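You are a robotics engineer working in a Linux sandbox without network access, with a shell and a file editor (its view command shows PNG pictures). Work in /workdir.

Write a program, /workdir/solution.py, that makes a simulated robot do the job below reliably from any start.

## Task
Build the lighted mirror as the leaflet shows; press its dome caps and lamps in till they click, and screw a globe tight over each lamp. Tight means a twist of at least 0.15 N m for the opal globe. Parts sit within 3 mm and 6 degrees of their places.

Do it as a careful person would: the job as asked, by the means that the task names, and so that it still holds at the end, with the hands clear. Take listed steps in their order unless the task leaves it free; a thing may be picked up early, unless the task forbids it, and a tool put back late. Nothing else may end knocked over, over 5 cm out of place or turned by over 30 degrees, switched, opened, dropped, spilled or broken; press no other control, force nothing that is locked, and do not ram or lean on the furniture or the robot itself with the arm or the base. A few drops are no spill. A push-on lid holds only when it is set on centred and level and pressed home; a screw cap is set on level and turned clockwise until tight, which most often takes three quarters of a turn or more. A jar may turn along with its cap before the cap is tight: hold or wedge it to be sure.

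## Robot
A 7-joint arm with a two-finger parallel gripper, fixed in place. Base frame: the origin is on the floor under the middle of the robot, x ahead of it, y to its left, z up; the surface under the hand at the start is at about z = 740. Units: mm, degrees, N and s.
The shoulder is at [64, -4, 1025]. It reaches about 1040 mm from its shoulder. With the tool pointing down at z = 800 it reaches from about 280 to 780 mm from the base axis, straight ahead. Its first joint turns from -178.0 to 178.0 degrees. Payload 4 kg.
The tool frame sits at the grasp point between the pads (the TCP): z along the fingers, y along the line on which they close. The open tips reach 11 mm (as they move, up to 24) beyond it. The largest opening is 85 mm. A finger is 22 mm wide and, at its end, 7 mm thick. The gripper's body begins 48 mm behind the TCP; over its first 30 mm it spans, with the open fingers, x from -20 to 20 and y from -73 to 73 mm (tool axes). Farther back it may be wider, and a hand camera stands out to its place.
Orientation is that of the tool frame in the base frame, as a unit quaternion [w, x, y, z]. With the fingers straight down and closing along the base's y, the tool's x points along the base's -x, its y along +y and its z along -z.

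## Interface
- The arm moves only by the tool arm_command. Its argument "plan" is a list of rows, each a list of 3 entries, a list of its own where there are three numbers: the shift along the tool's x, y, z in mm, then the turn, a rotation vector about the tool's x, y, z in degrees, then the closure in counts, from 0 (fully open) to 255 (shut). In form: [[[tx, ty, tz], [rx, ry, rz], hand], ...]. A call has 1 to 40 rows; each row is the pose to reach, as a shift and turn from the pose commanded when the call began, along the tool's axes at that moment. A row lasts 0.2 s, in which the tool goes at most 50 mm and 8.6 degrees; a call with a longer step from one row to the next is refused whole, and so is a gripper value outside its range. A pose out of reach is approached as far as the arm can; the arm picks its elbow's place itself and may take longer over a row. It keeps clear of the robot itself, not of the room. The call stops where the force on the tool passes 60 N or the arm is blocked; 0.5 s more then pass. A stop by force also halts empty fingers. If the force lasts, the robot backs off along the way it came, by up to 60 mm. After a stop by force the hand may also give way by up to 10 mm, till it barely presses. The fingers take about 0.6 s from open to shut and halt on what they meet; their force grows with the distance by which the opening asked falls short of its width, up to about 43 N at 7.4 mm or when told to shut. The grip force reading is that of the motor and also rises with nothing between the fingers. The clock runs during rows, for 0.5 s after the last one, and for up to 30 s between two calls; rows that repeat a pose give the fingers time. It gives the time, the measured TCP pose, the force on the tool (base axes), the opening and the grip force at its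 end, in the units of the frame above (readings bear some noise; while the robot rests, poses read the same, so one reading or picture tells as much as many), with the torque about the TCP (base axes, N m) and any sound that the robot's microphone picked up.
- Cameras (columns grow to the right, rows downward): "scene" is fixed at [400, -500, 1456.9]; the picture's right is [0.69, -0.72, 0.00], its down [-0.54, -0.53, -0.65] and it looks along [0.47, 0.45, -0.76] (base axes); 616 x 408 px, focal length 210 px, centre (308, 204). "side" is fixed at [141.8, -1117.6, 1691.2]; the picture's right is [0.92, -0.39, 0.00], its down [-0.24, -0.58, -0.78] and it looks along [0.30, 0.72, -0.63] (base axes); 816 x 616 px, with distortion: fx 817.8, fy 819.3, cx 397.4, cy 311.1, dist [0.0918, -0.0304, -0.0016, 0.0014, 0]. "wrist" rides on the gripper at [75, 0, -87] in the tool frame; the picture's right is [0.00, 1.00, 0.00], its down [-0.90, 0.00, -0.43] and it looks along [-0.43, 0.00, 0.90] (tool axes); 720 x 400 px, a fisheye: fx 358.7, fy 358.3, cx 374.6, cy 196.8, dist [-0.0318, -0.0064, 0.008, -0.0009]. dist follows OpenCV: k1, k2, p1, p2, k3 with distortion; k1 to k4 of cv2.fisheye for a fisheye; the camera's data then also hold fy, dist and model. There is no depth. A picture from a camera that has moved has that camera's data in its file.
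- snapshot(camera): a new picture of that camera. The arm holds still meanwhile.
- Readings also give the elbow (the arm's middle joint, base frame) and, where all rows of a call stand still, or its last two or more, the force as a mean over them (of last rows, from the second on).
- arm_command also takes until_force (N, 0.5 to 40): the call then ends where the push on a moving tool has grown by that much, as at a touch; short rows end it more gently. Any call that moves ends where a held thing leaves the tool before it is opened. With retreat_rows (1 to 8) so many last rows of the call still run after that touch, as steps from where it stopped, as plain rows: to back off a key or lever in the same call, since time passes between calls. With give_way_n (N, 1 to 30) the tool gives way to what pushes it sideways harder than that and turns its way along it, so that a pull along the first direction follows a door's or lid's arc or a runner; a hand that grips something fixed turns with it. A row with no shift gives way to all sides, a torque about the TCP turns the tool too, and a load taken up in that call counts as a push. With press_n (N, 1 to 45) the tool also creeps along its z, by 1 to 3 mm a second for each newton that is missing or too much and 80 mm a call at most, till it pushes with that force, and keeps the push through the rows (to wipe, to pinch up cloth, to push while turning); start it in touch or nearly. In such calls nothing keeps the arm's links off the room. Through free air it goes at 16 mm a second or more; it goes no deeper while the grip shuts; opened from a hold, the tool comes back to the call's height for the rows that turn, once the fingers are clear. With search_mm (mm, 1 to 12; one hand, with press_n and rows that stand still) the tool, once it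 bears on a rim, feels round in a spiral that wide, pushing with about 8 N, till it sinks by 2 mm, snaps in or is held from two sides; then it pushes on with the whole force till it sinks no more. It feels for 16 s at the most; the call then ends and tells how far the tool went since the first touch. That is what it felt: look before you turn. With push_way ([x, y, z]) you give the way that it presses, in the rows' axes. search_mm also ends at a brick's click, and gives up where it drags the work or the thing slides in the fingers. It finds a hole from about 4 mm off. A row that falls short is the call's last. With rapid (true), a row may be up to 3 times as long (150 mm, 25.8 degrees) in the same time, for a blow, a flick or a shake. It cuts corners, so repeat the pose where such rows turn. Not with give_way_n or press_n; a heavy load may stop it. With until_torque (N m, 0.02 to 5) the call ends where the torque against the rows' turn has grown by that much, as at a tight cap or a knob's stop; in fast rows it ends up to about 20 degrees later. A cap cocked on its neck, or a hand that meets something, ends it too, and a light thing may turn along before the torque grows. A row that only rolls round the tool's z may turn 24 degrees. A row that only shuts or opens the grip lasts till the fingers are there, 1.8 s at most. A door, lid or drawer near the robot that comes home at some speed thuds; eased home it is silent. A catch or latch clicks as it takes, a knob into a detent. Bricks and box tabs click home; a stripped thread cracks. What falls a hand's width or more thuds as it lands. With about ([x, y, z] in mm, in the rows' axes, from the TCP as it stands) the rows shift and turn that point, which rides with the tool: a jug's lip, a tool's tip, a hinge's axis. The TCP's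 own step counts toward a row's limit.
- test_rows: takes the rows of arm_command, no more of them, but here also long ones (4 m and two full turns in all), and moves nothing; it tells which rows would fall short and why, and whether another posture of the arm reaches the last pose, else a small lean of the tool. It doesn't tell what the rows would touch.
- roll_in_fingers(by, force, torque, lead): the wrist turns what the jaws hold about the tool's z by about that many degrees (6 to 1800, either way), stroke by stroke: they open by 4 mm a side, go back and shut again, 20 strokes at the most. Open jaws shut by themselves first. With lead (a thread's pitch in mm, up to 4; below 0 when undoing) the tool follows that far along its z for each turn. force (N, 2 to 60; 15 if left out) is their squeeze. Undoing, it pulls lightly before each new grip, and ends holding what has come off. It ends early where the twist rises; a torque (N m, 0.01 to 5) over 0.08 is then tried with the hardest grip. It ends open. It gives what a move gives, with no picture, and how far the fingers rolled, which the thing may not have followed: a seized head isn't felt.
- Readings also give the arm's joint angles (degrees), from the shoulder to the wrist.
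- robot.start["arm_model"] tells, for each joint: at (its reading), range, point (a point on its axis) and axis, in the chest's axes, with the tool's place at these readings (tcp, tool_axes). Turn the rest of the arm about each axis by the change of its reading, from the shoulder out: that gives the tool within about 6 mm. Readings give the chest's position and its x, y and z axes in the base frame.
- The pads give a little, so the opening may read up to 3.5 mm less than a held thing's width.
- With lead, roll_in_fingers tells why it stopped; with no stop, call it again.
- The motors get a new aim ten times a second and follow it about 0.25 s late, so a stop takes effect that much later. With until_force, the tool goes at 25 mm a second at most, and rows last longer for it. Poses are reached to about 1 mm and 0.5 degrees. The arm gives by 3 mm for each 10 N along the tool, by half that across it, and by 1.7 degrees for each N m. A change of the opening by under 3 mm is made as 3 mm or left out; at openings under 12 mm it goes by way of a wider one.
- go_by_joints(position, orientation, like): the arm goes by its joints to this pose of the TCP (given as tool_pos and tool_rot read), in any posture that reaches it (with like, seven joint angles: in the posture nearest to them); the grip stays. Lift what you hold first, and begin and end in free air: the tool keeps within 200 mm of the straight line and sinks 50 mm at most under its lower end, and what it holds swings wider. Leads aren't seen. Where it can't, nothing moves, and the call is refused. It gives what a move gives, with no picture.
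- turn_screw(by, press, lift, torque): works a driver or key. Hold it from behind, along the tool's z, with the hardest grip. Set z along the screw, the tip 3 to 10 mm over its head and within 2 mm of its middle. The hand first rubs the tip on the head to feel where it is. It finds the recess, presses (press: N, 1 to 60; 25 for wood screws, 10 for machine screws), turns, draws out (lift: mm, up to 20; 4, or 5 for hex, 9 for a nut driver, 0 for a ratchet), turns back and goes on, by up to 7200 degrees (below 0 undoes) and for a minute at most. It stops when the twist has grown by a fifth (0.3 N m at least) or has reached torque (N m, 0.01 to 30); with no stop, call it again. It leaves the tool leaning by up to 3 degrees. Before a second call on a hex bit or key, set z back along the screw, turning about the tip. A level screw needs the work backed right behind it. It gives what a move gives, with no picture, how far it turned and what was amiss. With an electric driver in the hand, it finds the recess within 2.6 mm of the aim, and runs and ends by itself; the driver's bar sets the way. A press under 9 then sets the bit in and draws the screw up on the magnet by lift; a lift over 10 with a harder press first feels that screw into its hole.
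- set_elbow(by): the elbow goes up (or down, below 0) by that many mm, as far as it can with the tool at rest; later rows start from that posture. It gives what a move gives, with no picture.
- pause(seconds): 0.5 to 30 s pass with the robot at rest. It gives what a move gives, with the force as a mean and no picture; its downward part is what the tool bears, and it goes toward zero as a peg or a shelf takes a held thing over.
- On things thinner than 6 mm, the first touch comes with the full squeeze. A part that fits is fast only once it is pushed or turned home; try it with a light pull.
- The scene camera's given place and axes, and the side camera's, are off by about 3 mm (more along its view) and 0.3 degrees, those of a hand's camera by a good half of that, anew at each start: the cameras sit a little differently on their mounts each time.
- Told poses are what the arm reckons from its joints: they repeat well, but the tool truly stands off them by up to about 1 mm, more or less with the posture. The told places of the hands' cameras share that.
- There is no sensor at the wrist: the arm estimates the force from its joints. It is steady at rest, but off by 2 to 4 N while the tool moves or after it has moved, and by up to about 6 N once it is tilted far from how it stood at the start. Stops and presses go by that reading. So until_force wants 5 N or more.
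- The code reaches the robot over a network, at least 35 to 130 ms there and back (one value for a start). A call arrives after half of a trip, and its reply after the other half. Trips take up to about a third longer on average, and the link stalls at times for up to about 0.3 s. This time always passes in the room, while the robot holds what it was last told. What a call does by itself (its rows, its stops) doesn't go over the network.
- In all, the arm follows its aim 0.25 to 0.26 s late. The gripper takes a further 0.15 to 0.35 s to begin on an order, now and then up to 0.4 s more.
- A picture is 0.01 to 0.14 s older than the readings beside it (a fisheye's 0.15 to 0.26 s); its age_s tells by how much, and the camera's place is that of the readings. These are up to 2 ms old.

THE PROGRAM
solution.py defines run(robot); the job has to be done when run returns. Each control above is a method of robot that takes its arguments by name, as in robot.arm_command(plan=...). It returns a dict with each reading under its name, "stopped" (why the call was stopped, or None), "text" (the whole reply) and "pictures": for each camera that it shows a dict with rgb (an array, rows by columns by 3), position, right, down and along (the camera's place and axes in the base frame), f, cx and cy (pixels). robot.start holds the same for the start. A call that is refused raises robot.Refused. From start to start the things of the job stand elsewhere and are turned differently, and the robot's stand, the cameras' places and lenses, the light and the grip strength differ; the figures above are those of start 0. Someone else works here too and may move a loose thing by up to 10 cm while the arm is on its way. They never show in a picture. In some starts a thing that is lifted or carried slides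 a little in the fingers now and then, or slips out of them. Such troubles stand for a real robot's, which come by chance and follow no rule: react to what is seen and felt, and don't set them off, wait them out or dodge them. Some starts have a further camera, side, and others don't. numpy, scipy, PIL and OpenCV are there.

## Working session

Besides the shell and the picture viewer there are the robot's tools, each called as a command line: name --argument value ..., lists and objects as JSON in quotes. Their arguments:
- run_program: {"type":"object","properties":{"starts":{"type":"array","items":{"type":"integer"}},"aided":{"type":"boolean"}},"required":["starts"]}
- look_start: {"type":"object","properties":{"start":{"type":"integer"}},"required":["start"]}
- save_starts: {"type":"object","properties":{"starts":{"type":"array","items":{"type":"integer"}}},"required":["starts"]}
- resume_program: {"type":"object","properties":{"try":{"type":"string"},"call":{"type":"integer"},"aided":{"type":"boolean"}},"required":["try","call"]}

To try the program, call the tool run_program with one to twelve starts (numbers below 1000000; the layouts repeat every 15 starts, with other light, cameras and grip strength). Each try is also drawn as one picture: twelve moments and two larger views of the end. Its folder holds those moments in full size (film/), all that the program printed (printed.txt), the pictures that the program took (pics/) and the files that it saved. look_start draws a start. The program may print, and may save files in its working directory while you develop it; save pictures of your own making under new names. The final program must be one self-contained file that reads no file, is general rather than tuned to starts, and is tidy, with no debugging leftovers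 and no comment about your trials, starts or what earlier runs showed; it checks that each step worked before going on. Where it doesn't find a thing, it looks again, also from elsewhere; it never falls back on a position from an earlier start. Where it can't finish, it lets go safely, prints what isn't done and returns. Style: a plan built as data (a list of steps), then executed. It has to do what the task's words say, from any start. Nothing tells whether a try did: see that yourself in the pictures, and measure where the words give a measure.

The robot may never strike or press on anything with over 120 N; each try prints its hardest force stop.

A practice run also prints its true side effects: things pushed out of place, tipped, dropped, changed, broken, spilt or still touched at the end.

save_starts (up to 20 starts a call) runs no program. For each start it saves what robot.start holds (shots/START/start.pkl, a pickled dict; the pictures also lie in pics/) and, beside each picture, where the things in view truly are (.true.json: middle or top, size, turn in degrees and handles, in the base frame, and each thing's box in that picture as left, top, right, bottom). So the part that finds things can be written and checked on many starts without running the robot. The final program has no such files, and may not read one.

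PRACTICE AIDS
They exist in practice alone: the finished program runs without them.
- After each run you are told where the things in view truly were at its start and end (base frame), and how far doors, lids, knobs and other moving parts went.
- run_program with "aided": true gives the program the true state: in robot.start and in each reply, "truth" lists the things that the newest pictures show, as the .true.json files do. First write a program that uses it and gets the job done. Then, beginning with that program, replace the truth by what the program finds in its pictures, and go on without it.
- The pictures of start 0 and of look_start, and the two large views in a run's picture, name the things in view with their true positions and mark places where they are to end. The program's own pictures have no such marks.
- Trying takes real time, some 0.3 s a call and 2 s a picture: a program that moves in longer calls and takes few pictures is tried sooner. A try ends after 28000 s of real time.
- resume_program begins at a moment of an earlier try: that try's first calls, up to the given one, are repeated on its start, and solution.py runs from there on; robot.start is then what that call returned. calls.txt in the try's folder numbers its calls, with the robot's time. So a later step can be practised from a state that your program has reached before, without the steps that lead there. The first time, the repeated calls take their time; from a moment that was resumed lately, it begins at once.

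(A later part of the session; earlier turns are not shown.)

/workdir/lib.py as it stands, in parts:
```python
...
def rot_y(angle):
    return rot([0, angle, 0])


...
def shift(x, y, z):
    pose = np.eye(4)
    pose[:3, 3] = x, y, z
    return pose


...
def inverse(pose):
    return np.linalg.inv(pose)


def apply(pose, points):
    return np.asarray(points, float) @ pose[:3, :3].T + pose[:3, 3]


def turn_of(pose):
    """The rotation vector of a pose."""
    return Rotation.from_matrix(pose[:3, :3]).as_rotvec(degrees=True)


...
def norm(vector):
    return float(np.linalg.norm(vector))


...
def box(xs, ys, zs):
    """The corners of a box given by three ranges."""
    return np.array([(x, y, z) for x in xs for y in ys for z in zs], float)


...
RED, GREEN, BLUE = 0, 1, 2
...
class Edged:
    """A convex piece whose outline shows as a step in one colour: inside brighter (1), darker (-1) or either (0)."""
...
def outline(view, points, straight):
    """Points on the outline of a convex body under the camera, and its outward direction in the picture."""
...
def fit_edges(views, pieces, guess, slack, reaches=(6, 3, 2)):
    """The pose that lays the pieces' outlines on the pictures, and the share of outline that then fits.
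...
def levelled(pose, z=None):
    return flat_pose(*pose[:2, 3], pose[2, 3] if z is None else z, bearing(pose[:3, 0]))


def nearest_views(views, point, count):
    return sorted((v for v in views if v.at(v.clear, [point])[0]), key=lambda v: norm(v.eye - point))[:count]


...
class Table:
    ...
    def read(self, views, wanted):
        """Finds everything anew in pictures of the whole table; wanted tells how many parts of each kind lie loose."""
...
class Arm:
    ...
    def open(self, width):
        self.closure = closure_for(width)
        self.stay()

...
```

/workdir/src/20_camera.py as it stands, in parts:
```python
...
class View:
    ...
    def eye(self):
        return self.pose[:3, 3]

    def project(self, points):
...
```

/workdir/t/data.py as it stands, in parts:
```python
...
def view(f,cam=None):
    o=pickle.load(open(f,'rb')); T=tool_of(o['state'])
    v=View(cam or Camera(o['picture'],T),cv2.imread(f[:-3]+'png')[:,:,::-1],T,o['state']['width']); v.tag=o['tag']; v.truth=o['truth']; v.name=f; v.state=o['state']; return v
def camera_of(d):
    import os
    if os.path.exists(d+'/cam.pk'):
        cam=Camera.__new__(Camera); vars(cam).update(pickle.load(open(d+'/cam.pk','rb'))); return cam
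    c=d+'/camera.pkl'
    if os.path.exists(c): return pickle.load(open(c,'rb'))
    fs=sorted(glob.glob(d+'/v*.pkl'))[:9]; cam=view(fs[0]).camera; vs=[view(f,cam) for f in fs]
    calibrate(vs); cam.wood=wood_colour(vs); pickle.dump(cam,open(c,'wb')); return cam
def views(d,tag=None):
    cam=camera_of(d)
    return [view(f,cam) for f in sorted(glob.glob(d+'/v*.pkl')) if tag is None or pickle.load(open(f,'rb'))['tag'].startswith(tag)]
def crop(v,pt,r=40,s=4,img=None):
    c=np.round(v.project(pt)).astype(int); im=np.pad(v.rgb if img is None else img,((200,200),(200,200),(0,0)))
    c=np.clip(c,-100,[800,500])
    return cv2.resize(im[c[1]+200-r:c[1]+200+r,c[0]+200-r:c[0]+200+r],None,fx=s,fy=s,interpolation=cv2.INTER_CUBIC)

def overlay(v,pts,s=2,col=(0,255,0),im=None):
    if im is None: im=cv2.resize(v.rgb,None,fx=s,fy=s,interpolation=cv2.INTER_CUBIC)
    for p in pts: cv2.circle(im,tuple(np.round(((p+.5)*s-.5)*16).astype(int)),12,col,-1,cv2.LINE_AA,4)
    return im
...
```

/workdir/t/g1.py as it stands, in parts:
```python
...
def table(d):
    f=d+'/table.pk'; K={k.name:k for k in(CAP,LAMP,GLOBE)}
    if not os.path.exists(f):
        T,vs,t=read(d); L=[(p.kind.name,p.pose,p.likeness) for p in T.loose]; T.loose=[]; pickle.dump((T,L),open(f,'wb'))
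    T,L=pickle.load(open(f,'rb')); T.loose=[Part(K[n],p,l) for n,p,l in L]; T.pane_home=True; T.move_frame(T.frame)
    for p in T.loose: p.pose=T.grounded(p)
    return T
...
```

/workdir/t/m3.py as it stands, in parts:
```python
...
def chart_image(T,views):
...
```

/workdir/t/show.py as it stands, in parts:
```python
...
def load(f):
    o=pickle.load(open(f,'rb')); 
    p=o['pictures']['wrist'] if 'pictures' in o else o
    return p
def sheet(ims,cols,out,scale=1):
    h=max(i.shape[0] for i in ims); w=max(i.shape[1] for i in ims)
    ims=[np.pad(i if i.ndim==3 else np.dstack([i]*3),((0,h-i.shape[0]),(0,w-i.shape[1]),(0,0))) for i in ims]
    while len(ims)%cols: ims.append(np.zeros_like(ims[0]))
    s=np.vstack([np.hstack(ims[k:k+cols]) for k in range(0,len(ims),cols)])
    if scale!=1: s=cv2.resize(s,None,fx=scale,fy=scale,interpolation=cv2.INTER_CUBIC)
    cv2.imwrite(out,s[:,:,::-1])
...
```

View /workdir/v/a.png

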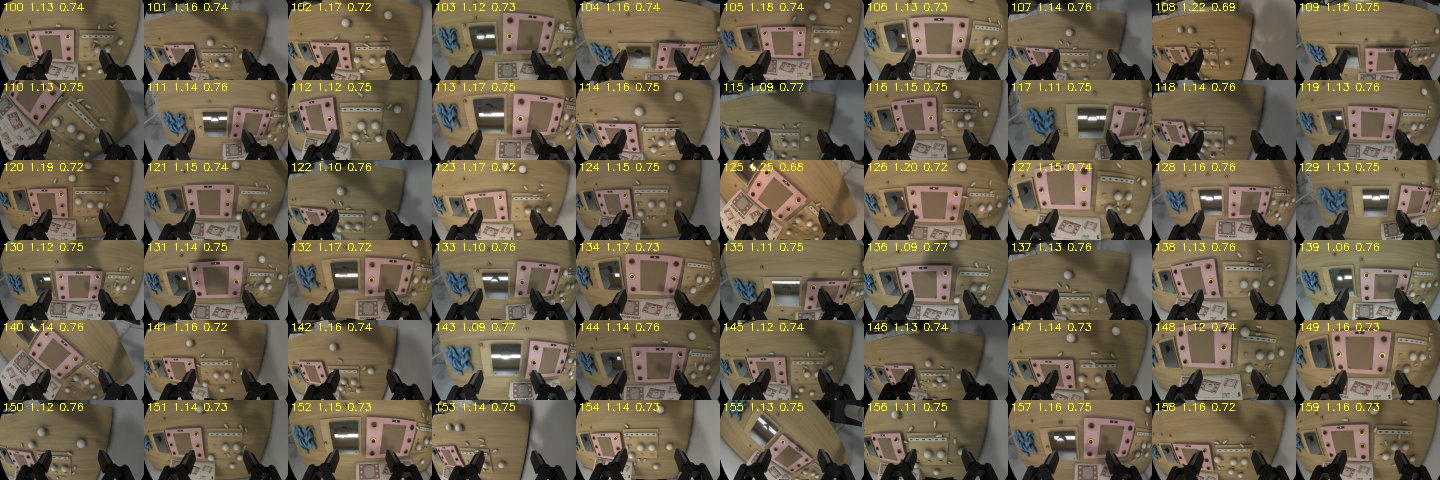

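```bash
cd /workdir && python3 - <<'E'
from t.m3 import *
d='runs/016_start11'; c=pickle.load(open(d+'/cam.pk','rb')); c['wood']=np.float32([1.0,.8]); pickle.dump(c,open(d+'/cam.pk','wb'))
T,vs,t=read(d); I=inverse(T.frame); print(t,[(n,(I@getattr(T,n))[:3,3].round(1)) for n in('pane','board','rack','leaflet')],[(p.kind.name[-4:],round(p.likeness,2)) for p in T.loose])
E
grep -n "TROUBLE\|=== STEP" runs/016_start13/log.txt | cut -c1-100 | tail -22
```

```text
16.840845823287964 [('pane', array([  18.8, -263. ,   16. ])), ('board', array([  17. , -287.7,    0. ])), ('rack', array([-41.5, 298.9,   0. ])), ('leaflet', array([287.6, -21.9,   0. ]))] [('lobe', 1.0), ('lobe', 1.0), ('lobe', 1.0), ('lobe', 1.0), ('lobe', 0.98), ('lobe', 0.97), ('lamp', 0.94), ('lamp', 0.93), ('lamp', 0.93), ('lamp', 0.93), ('lamp', 0.91), ('lamp', 0.76), (' cap', 1.0), (' cap', 1.0), (' cap', 1.0), (' cap', 0.99)]
223:=== STEP press_in capsule lamp call 186
283:=== STEP press_in capsule lamp call 232
342:!!! TROUBLE the capsule lamp did not click
410:!!! TROUBLE the hand has slid off the place
482:=== STEP press_in capsule lamp call 418
541:=== STEP press_in capsule lamp call 463
600:=== STEP press_in capsule lamp call 508
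659:=== STEP press_in capsule lamp call 553
744:=== STEP screw_on opal globe call 619
813:=== STEP screw_on opal globe call 673
877:=== STEP screw_on opal globe call 725
949:=== STEP screw_on opal globe call 779
1021:=== STEP screw_on opal globe call 834
1093:=== STEP screw_on opal globe call 889
1117:!!! TROUBLE the globe does not go over the lamp
1177:!!! TROUBLE the globe does not go over the lamp
1236:!!! TROUBLE the globe does not go over the lamp
1298:!!! TROUBLE the globe does not go over the lamp
1365:!!! TROUBLE the globe does not go over the lamp
1432:!!! TROUBLE the globe does not go over the lamp
1494:!!! TROUBLE the globe does not go over the lamp
1553:!!! TROUBLE the globe does not go over the lamp
```

View /workdir/runs/016_start13/film.png

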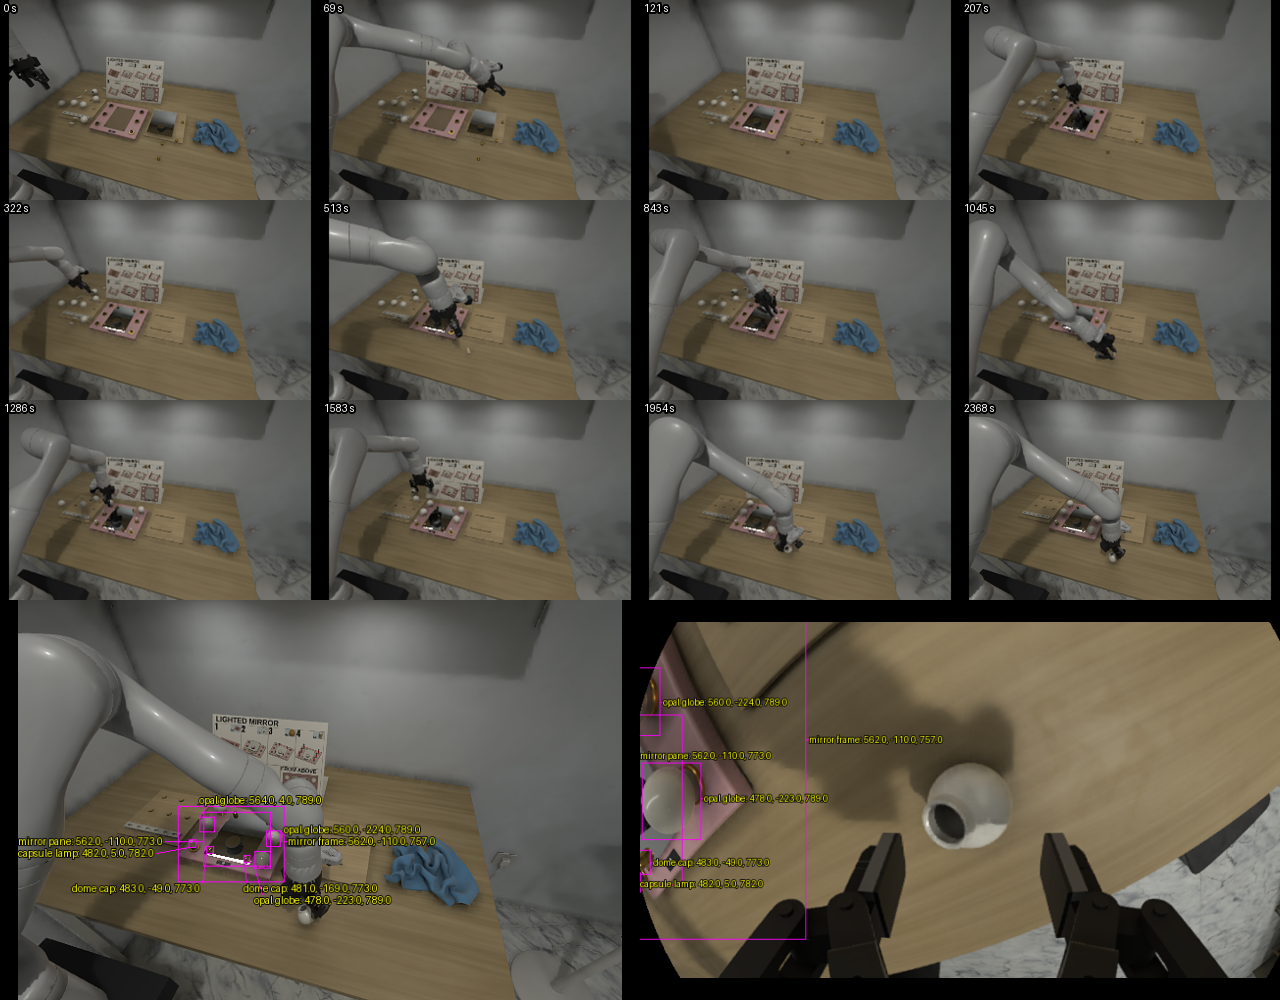

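```bash
cd /workdir && grep -h "inspected opal" runs/016_start13/log.txt | cut -c1-120 | tail -10; grep -h "inspected opal\|TROUBLE" runs/016_start14/log.txt | cut -c1-140; cat > t/w3.py <<'E'
# crops of inspections: RUN kind first_call n
from t.data import *
ims=[]
for a in sys.argv[1:]:
    d,kind,first,n=a.split(','); d='runs/'+d; cam=camera_of(d); k=0
    for f in sorted(glob.glob(d+'/v*.pkl')):
        if int(f[-8:-4])<int(first): continue
        t=pickle.load(open(f,'rb'))['tag']
        if t.startswith('part '+kind):
            v=view(f,cam); c=np.array(t.split()[2:],float); r=int((40 if kind=='globe' else 30)*360/norm(v.eye-c))
            im=cv2.resize(crop(v,c,r,1),(160,160),interpolation=cv2.INTER_CUBIC); im=np.clip(im*(170/np.percentile(im,90)),0,255).astype(np.uint8)
            cv2.putText(im,d[-2:]+' '+f[-8:-4],(3,12),0,.45,(255,0,0)); ims.append(im); k+=1
            if k>=int(n): break
sheet(ims,8,'v/a.png')
E
python3 -m t.w3 016_start13,globe,889,16 016_start14,globe,0,24
```

```text
= inspected opal globe [ 13.9 465.2  24.5] tilt 0.0 like 0.99 dTRUE [-0.2  0.3  1.5] tilt 0 yaw -78.0
= inspected opal globe [114.4 254.1  32.5] tilt 0.0 like 0.98 dTRUE [0.1 0.2 1.5] tilt 0 yaw -81.0
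= inspected opal globe [194.6 321.4  24.5] tilt 0.0 like 0.87 dTRUE [198.1 204.  -24.5] tilt 0 yaw 30.0
= inspected opal globe [-139.3 -242.8   24.5] tilt 0.0 like 0.87 dTRUE [ -59.1 -127.4  -24.5] tilt 0 yaw -106.0
= inspected opal globe [-154.1 -238.4   24.5] tilt 0.0 like 0.91 dTRUE [ -74.1 -121.5  -24.5] tilt 0 yaw -106.0
= inspected opal globe [-155.1 -241.1   24.5] tilt 0.0 like 0.88 dTRUE [ -75.2 -124.6  -24.5] tilt 0 yaw -106.0
= inspected opal globe [-155.3 -203.1   24.5] tilt 0.0 like 0.86 dTRUE [-74.7 -86.8 -24.5] tilt 0 yaw -106.0
= inspected opal globe [-233.  -241.3   24.5] tilt 0.0 like 0.87 dTRUE [-153.1 -124.3  -24.5] tilt 0 yaw -106.0
= inspected opal globe [-193.4 -284.2   24.5] tilt 0.0 like 0.89 dTRUE [-114.7 -166.2  -24.5] tilt 0 yaw -106.0
= inspected opal globe [-233.8 -204.    24.5] tilt 0.0 like 0.91 dTRUE [-153.6  -85.6  -24.5] tilt 0 yaw -106.0
!!! TROUBLE the dome cap is not where it was
!!! TROUBLE the capsule lamp is not where it was
= inspected opal globe [ -7.7 292.2  32.5] tilt 0.0 like 0.98 dTRUE [ 0.6 -1.   1.5] tilt 0 yaw -90.0
= inspected opal globe [-12.4 365.2  32.5] tilt 0.0 like 0.99 dTRUE [ 0.9 -1.   1.5] tilt 0 yaw -90.0
= inspected opal globe [-257.8  318.3   24.5] tilt 0.0 like 0.99 dTRUE [-493.7   63.9    1.5] tilt 0 yaw -30.0
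= inspected opal globe [ 72.9 272.5  32.5] tilt 0.0 like 0.98 dTRUE [-163.7    0.1    9.5] tilt 0 yaw -30.0
= inspected opal globe [237.2 280.9  24.5] tilt 0.0 like 1.00 dTRUE [ 0.2 -1.1  1.5] tilt 0 yaw -30.0
= inspected opal globe [-154.2 -242.4   24.5] tilt 0.0 like 0.98 dTRUE [-0.  -0.7  1.5] tilt 0 yaw 60.0
= inspected opal globe [229.6 212.   24.5] tilt 0.0 like 0.72 dTRUE [-0.8 -2.5  3.5] tilt 67 yaw 27.0
!!! TROUBLE the fingers met something beside the opal globe
= inspected opal globe [229.  212.6  22.2] tilt 67.1 like 0.75 dTRUE [-0.9 -2.9  1.2] tilt 67 yaw 27.0
= inspected opal globe [219.5 212.7  22.9] tilt 68.3 like 0.66 dTRUE [-0.4 -3.2  1.9] tilt 90 yaw 79.0
= inspected opal globe [221.9 223.9  24.6] tilt 0.0 like 0.63 dTRUE [-0.3 -4.2  2.6] tilt 90 yaw 78.0
!!! TROUBLE the opal globe is not where it was
= inspected opal globe [283.  184.4  23.4] tilt 67.0 like 0.59 dTRUE [ 57.9 -47.1   1.4] tilt 90 yaw 78.0
!!! TROUBLE no room for the fingers round the opal globe
= inspected opal globe [219.9 226.5  24.5] tilt 0.0 like 0.81 dTRUE [-1.7 -1.1  2.5] tilt 90 yaw 78.0
= inspected opal globe [-165.3 -242.1   24.5] tilt 0.0 like 0.87 dTRUE [ 0.2 -0.1  2.5] tilt 90 yaw 164.0
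!!! TROUBLE the globe does not go over the lamp
= inspected opal globe [-154.  -242.    21.5] tilt 69.4 like 0.97 dTRUE [ 0.9 -1.6  0.5] tilt 90 yaw -166.0
= inspected opal globe [-241.6 -325.6   24.5] tilt 0.0 like 1.00 dTRUE [-0.5 -0.8  1.5] tilt 0 yaw -70.0
```

View /workdir/v/a.png

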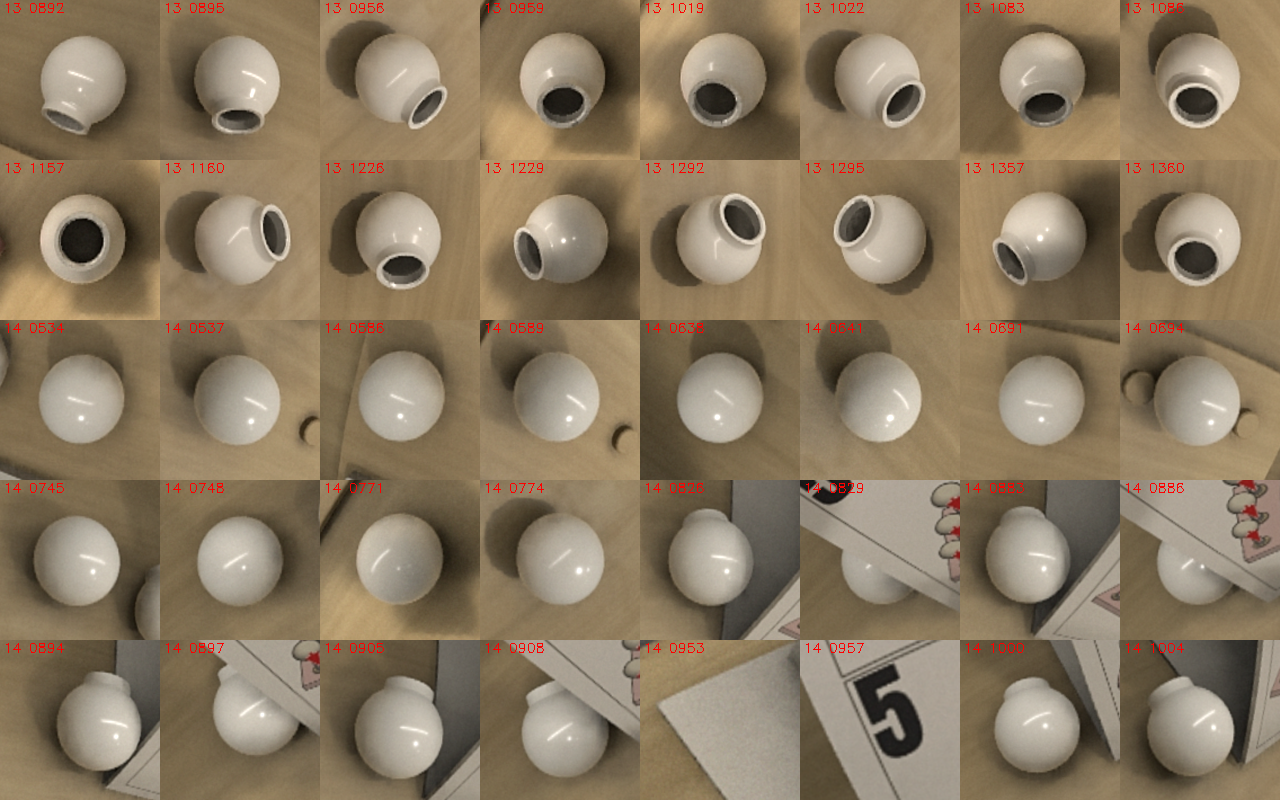

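```bash
cd /workdir && cat > t/m8.py <<'E'
from t.g1 import *
ims=[]
for d in sys.argv[1:]:
    d='runs/'+d; T=table(d); vs=views(d,'survey')[:12]; im=chart_image(T,vs); ims.append(im[:520,200:1100]); print(d,(inverse(T.frame)@T.leaflet)[:3,3].round(),turn_of(inverse(T.frame)@T.leaflet).round(),T.leaflet[:3,3].round())
sheet(ims,1,'v/a.png')
E
timeout 300 python3 -m t.m8 016_start10 016_start14; python3 - <<'E'
import json
for s in (10,14):
    for c in('scene','side'):
        try: T=json.load(open('/workdir/shots/%d/pics/000_%s.true.json'%(s,c)))
        except: continue
        print(s,[t['name'] for t in T if not any(k in t['name'] for k in('cap','lamp','globe'))])
E
grep -n "inspected opal\|= grasp\|TROUBLE" runs/016_start10/log.txt | tail -27 | head -9 | cut -c1-150
```

```text
runs/016_start10 [235. -13.   0.] [ 0.  0. -0.] [835. -18. 740.]
runs/016_start14 [266. -36.   0.] [0. 0. 4.] [ 861. -155.  740.]
968:= grasp 3.33 at [237.  361.   30.8] head 44 pitch 44 open 60 hold [-1.12 -0.    7.76] alpha 45.0 skew 0.0 roll -45.0 False
993:= inspected opal globe [-157.   281.5   24.5] tilt 0.0 like 0.99 dTRUE [-0.4  0.1  1.5] tilt 0 yaw -42.0
994:= grasp 0.00 at [-157.   281.5   33.4] head 0 pitch 0 open 60 hold [-0.    0.    8.86] alpha 0.0 skew 0.0 roll 0.0 True
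1068:= inspected opal globe [273.6 222.   24.5] tilt 0.0 like 1.00 dTRUE [-0.8  0.   1.5] tilt 0 yaw 142.0
1069:= grasp inf False
1070:!!! TROUBLE no room for the fingers round the opal globe
1110:= inspected opal globe [271.1 224.1  24.5] tilt 0.0 like 0.99 dTRUE [ 0.  -0.1  1.5] tilt 0 yaw 142.0
1111:= grasp inf False
1112:!!! TROUBLE no room for the fingers round the opal globeTraceback (most recent call last):
  File "<stdin>", line 6, in <module>
  File "<stdin>", line 6, in <genexpr>
TypeError: string indices must be integers, not 'str'
```

View /workdir/v/a.png

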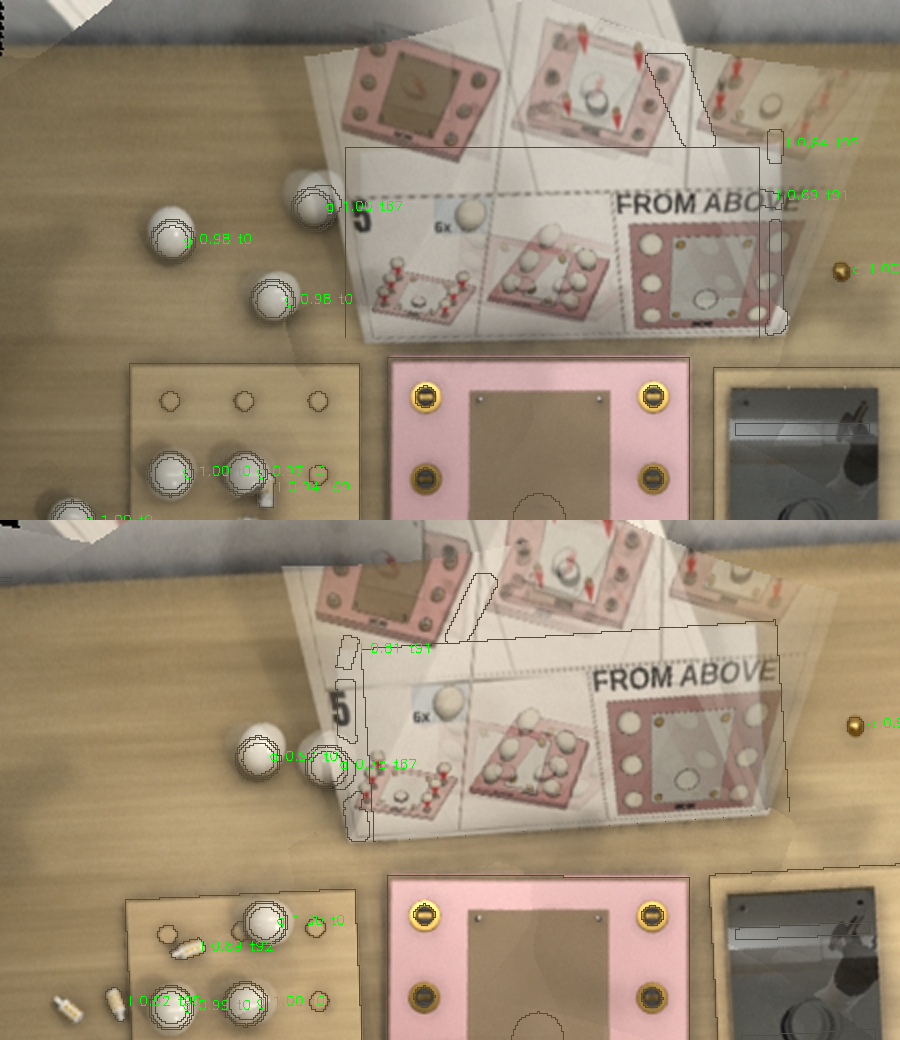

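```bash
cd /workdir && cat > t/l1.py <<'E'
from t.g1 import *
def sheet_pts(w,lean,L,z0=0): return apply(shift(0,0,z0)@rot_y(lean),box((0,),(-w,w),(0,L)))
ims=[]
for d in sys.argv[1:]:
    d='runs/'+d; T=table(d); vs=[v for v in views(d,'survey')[:12] if v.eye[2]>1040]; front=T.leaflet@shift(-95,0,0)
    vs=nearest_views(vs,front[:3,3],6)
    best=max((fit_edges(vs,[Edged(sheet_pts(200,30,290),BLUE,1)],front@shift(0,y,0),np.array([9,9,.1,.02,3,3]),(9,5,3,2)) for y in(-24,-12,0,12,24)),key=lambda r:r[1])
    print(d,round(best[1],2),(inverse(front)@best[0])[:3,3].round(1),turn_of(inverse(front)@best[0]).round(1))
    p=best[0]
    sc=[(round(fit_edges(vs,[Edged(sheet_pts(w,30,L),BLUE,1)],p,np.array([9,9,.1,.02,3,3]),(3,2))[1],2),w,L) for w in(196,198,200,202,204) for L in(270,280,290,300,310)]
    print(sorted(sc)[::-1][:5])
    for v in (vs[0],vs[-1]):
        m,_=outline(v,apply(p,sheet_pts(200,30,290)),True); ims.append(overlay(v,v.project(m),1))
sheet(ims,2,'v/a.png')
E
timeout 500 python3 -m t.l1 016_start10 016_start14
```

```text
runs/016_start10 0.54 [  1.4 -33.    0.1] [-0.  -1.8  1. ]
[(np.float64(0.54), 204, 290), (np.float64(0.54), 200, 300), (np.float64(0.54), 200, 290), (np.float64(0.54), 196, 310), (np.float64(0.53), 204, 310)]
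runs/016_start14 0.49 [ 1.3 13.   0.1] [-0.  -1.9 -0.3]
[(np.float64(0.51), 202, 300), (np.float64(0.5), 202, 310), (np.float64(0.5), 200, 310), (np.float64(0.5), 200, 300), (np.float64(0.5), 200, 280)]
```

View /workdir/v/a.png

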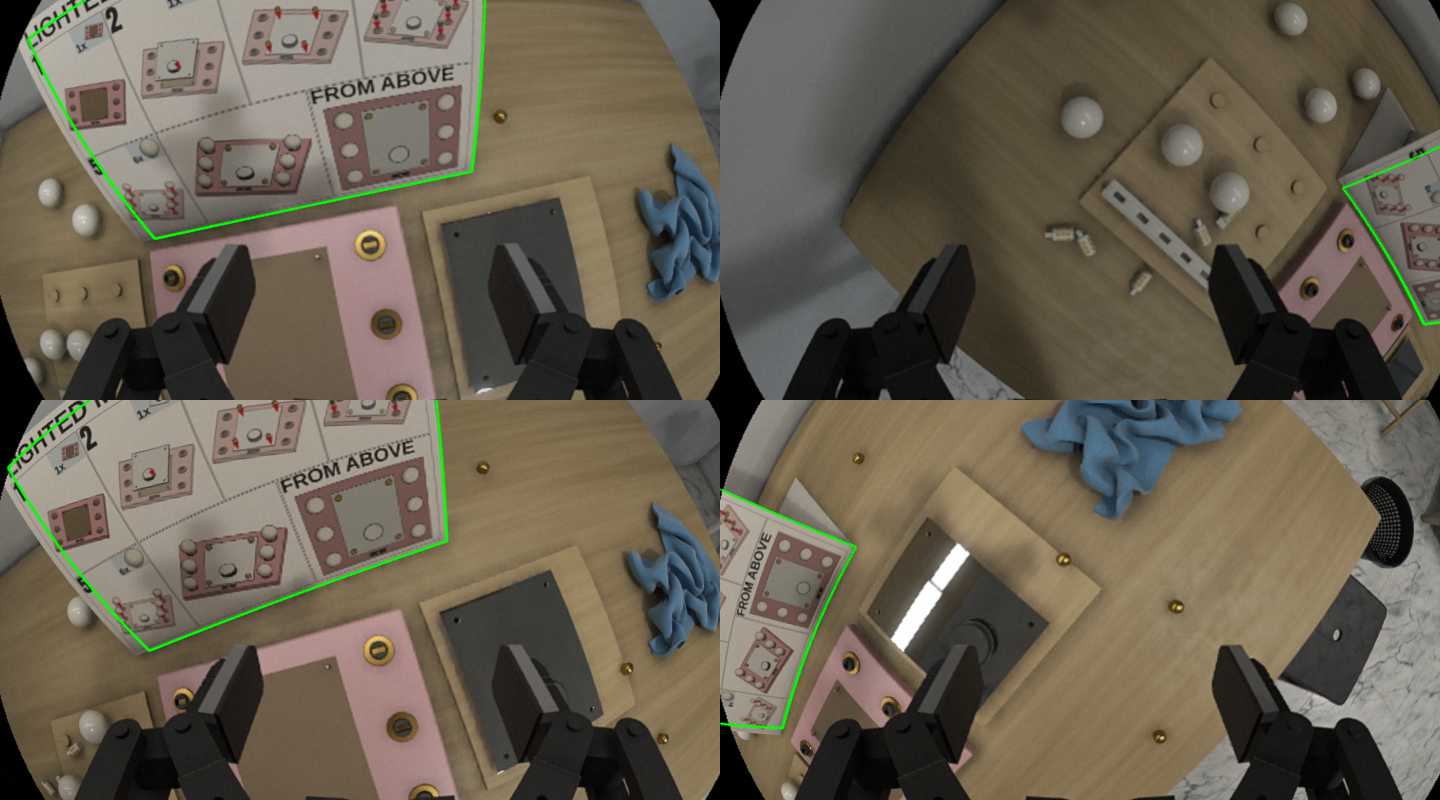

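```bash
cd /workdir && cat > t/l1.py <<'E'
from t.g1 import *
def sheet_pts(w,lean,L,z0=0): return apply(shift(0,0,z0)@rot_y(lean),box((0,),(-w,w),(0,L)))
ims=[]
for d in sys.argv[1:]:
    d='runs/'+d; T=table(d); av=views(d,'survey')[:12]; front=T.leaflet@shift(-95,0,0)
    vs=nearest_views([v for v in av if v.eye[2]>1040],front[:3,3],6); S=np.array([9,9,.1,.02,3,3])
    best=max((fit_edges(vs,[Edged(sheet_pts(210,29,297),BLUE,1)],front@shift(0,y,0),S,(9,5,3,2)) for y in(-24,-12,0,12,24)),key=lambda r:r[1])
    print(d,round(best[1],2),(inverse(front)@best[0])[:3,3].round(1),turn_of(inverse(front)@best[0]).round(1),best[0][:3,3].round())
    p=best[0]
    sc=[(round(float(fit_edges(vs,[Edged(sheet_pts(w,29,L),BLUE,1)],p,S,(3,2))[1]),2),w,L) for w in(206,208,210,212,214) for L in(297,330)]
    print(sorted(sc)[::-1][:5])
    for v in (av[8],av[11]):
        im=overlay(v,v.project(outline(v,apply(p,sheet_pts(210,29,297)),True)[0]),1)
        ims.append(overlay(v,v.project(outline(v,apply(levelled(p),box((0,150),(-210,210),(0,))),True)[0]),1,(255,0,0),im))
sheet(ims,2,'v/a.png')
E
timeout 500 python3 -m t.l1 016_start10 016_start14
```

```text
runs/016_start10 0.63 [  1.1 -22.3   0.1] [-0.  -0.9  1.1] [741. -40. 740.]
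[(0.63, 210, 330), (0.63, 210, 297), (0.6, 212, 330), (0.6, 212, 297), (0.56, 214, 330)]
runs/016_start14 0.62 [ 1.3 23.7  0.1] [ 0.  -0.9 -0.3] [ 767. -133.  740.]
[(0.63, 210, 297), (0.62, 210, 330), (0.59, 212, 297), (0.58, 212, 330), (0.55, 214, 297)]
```

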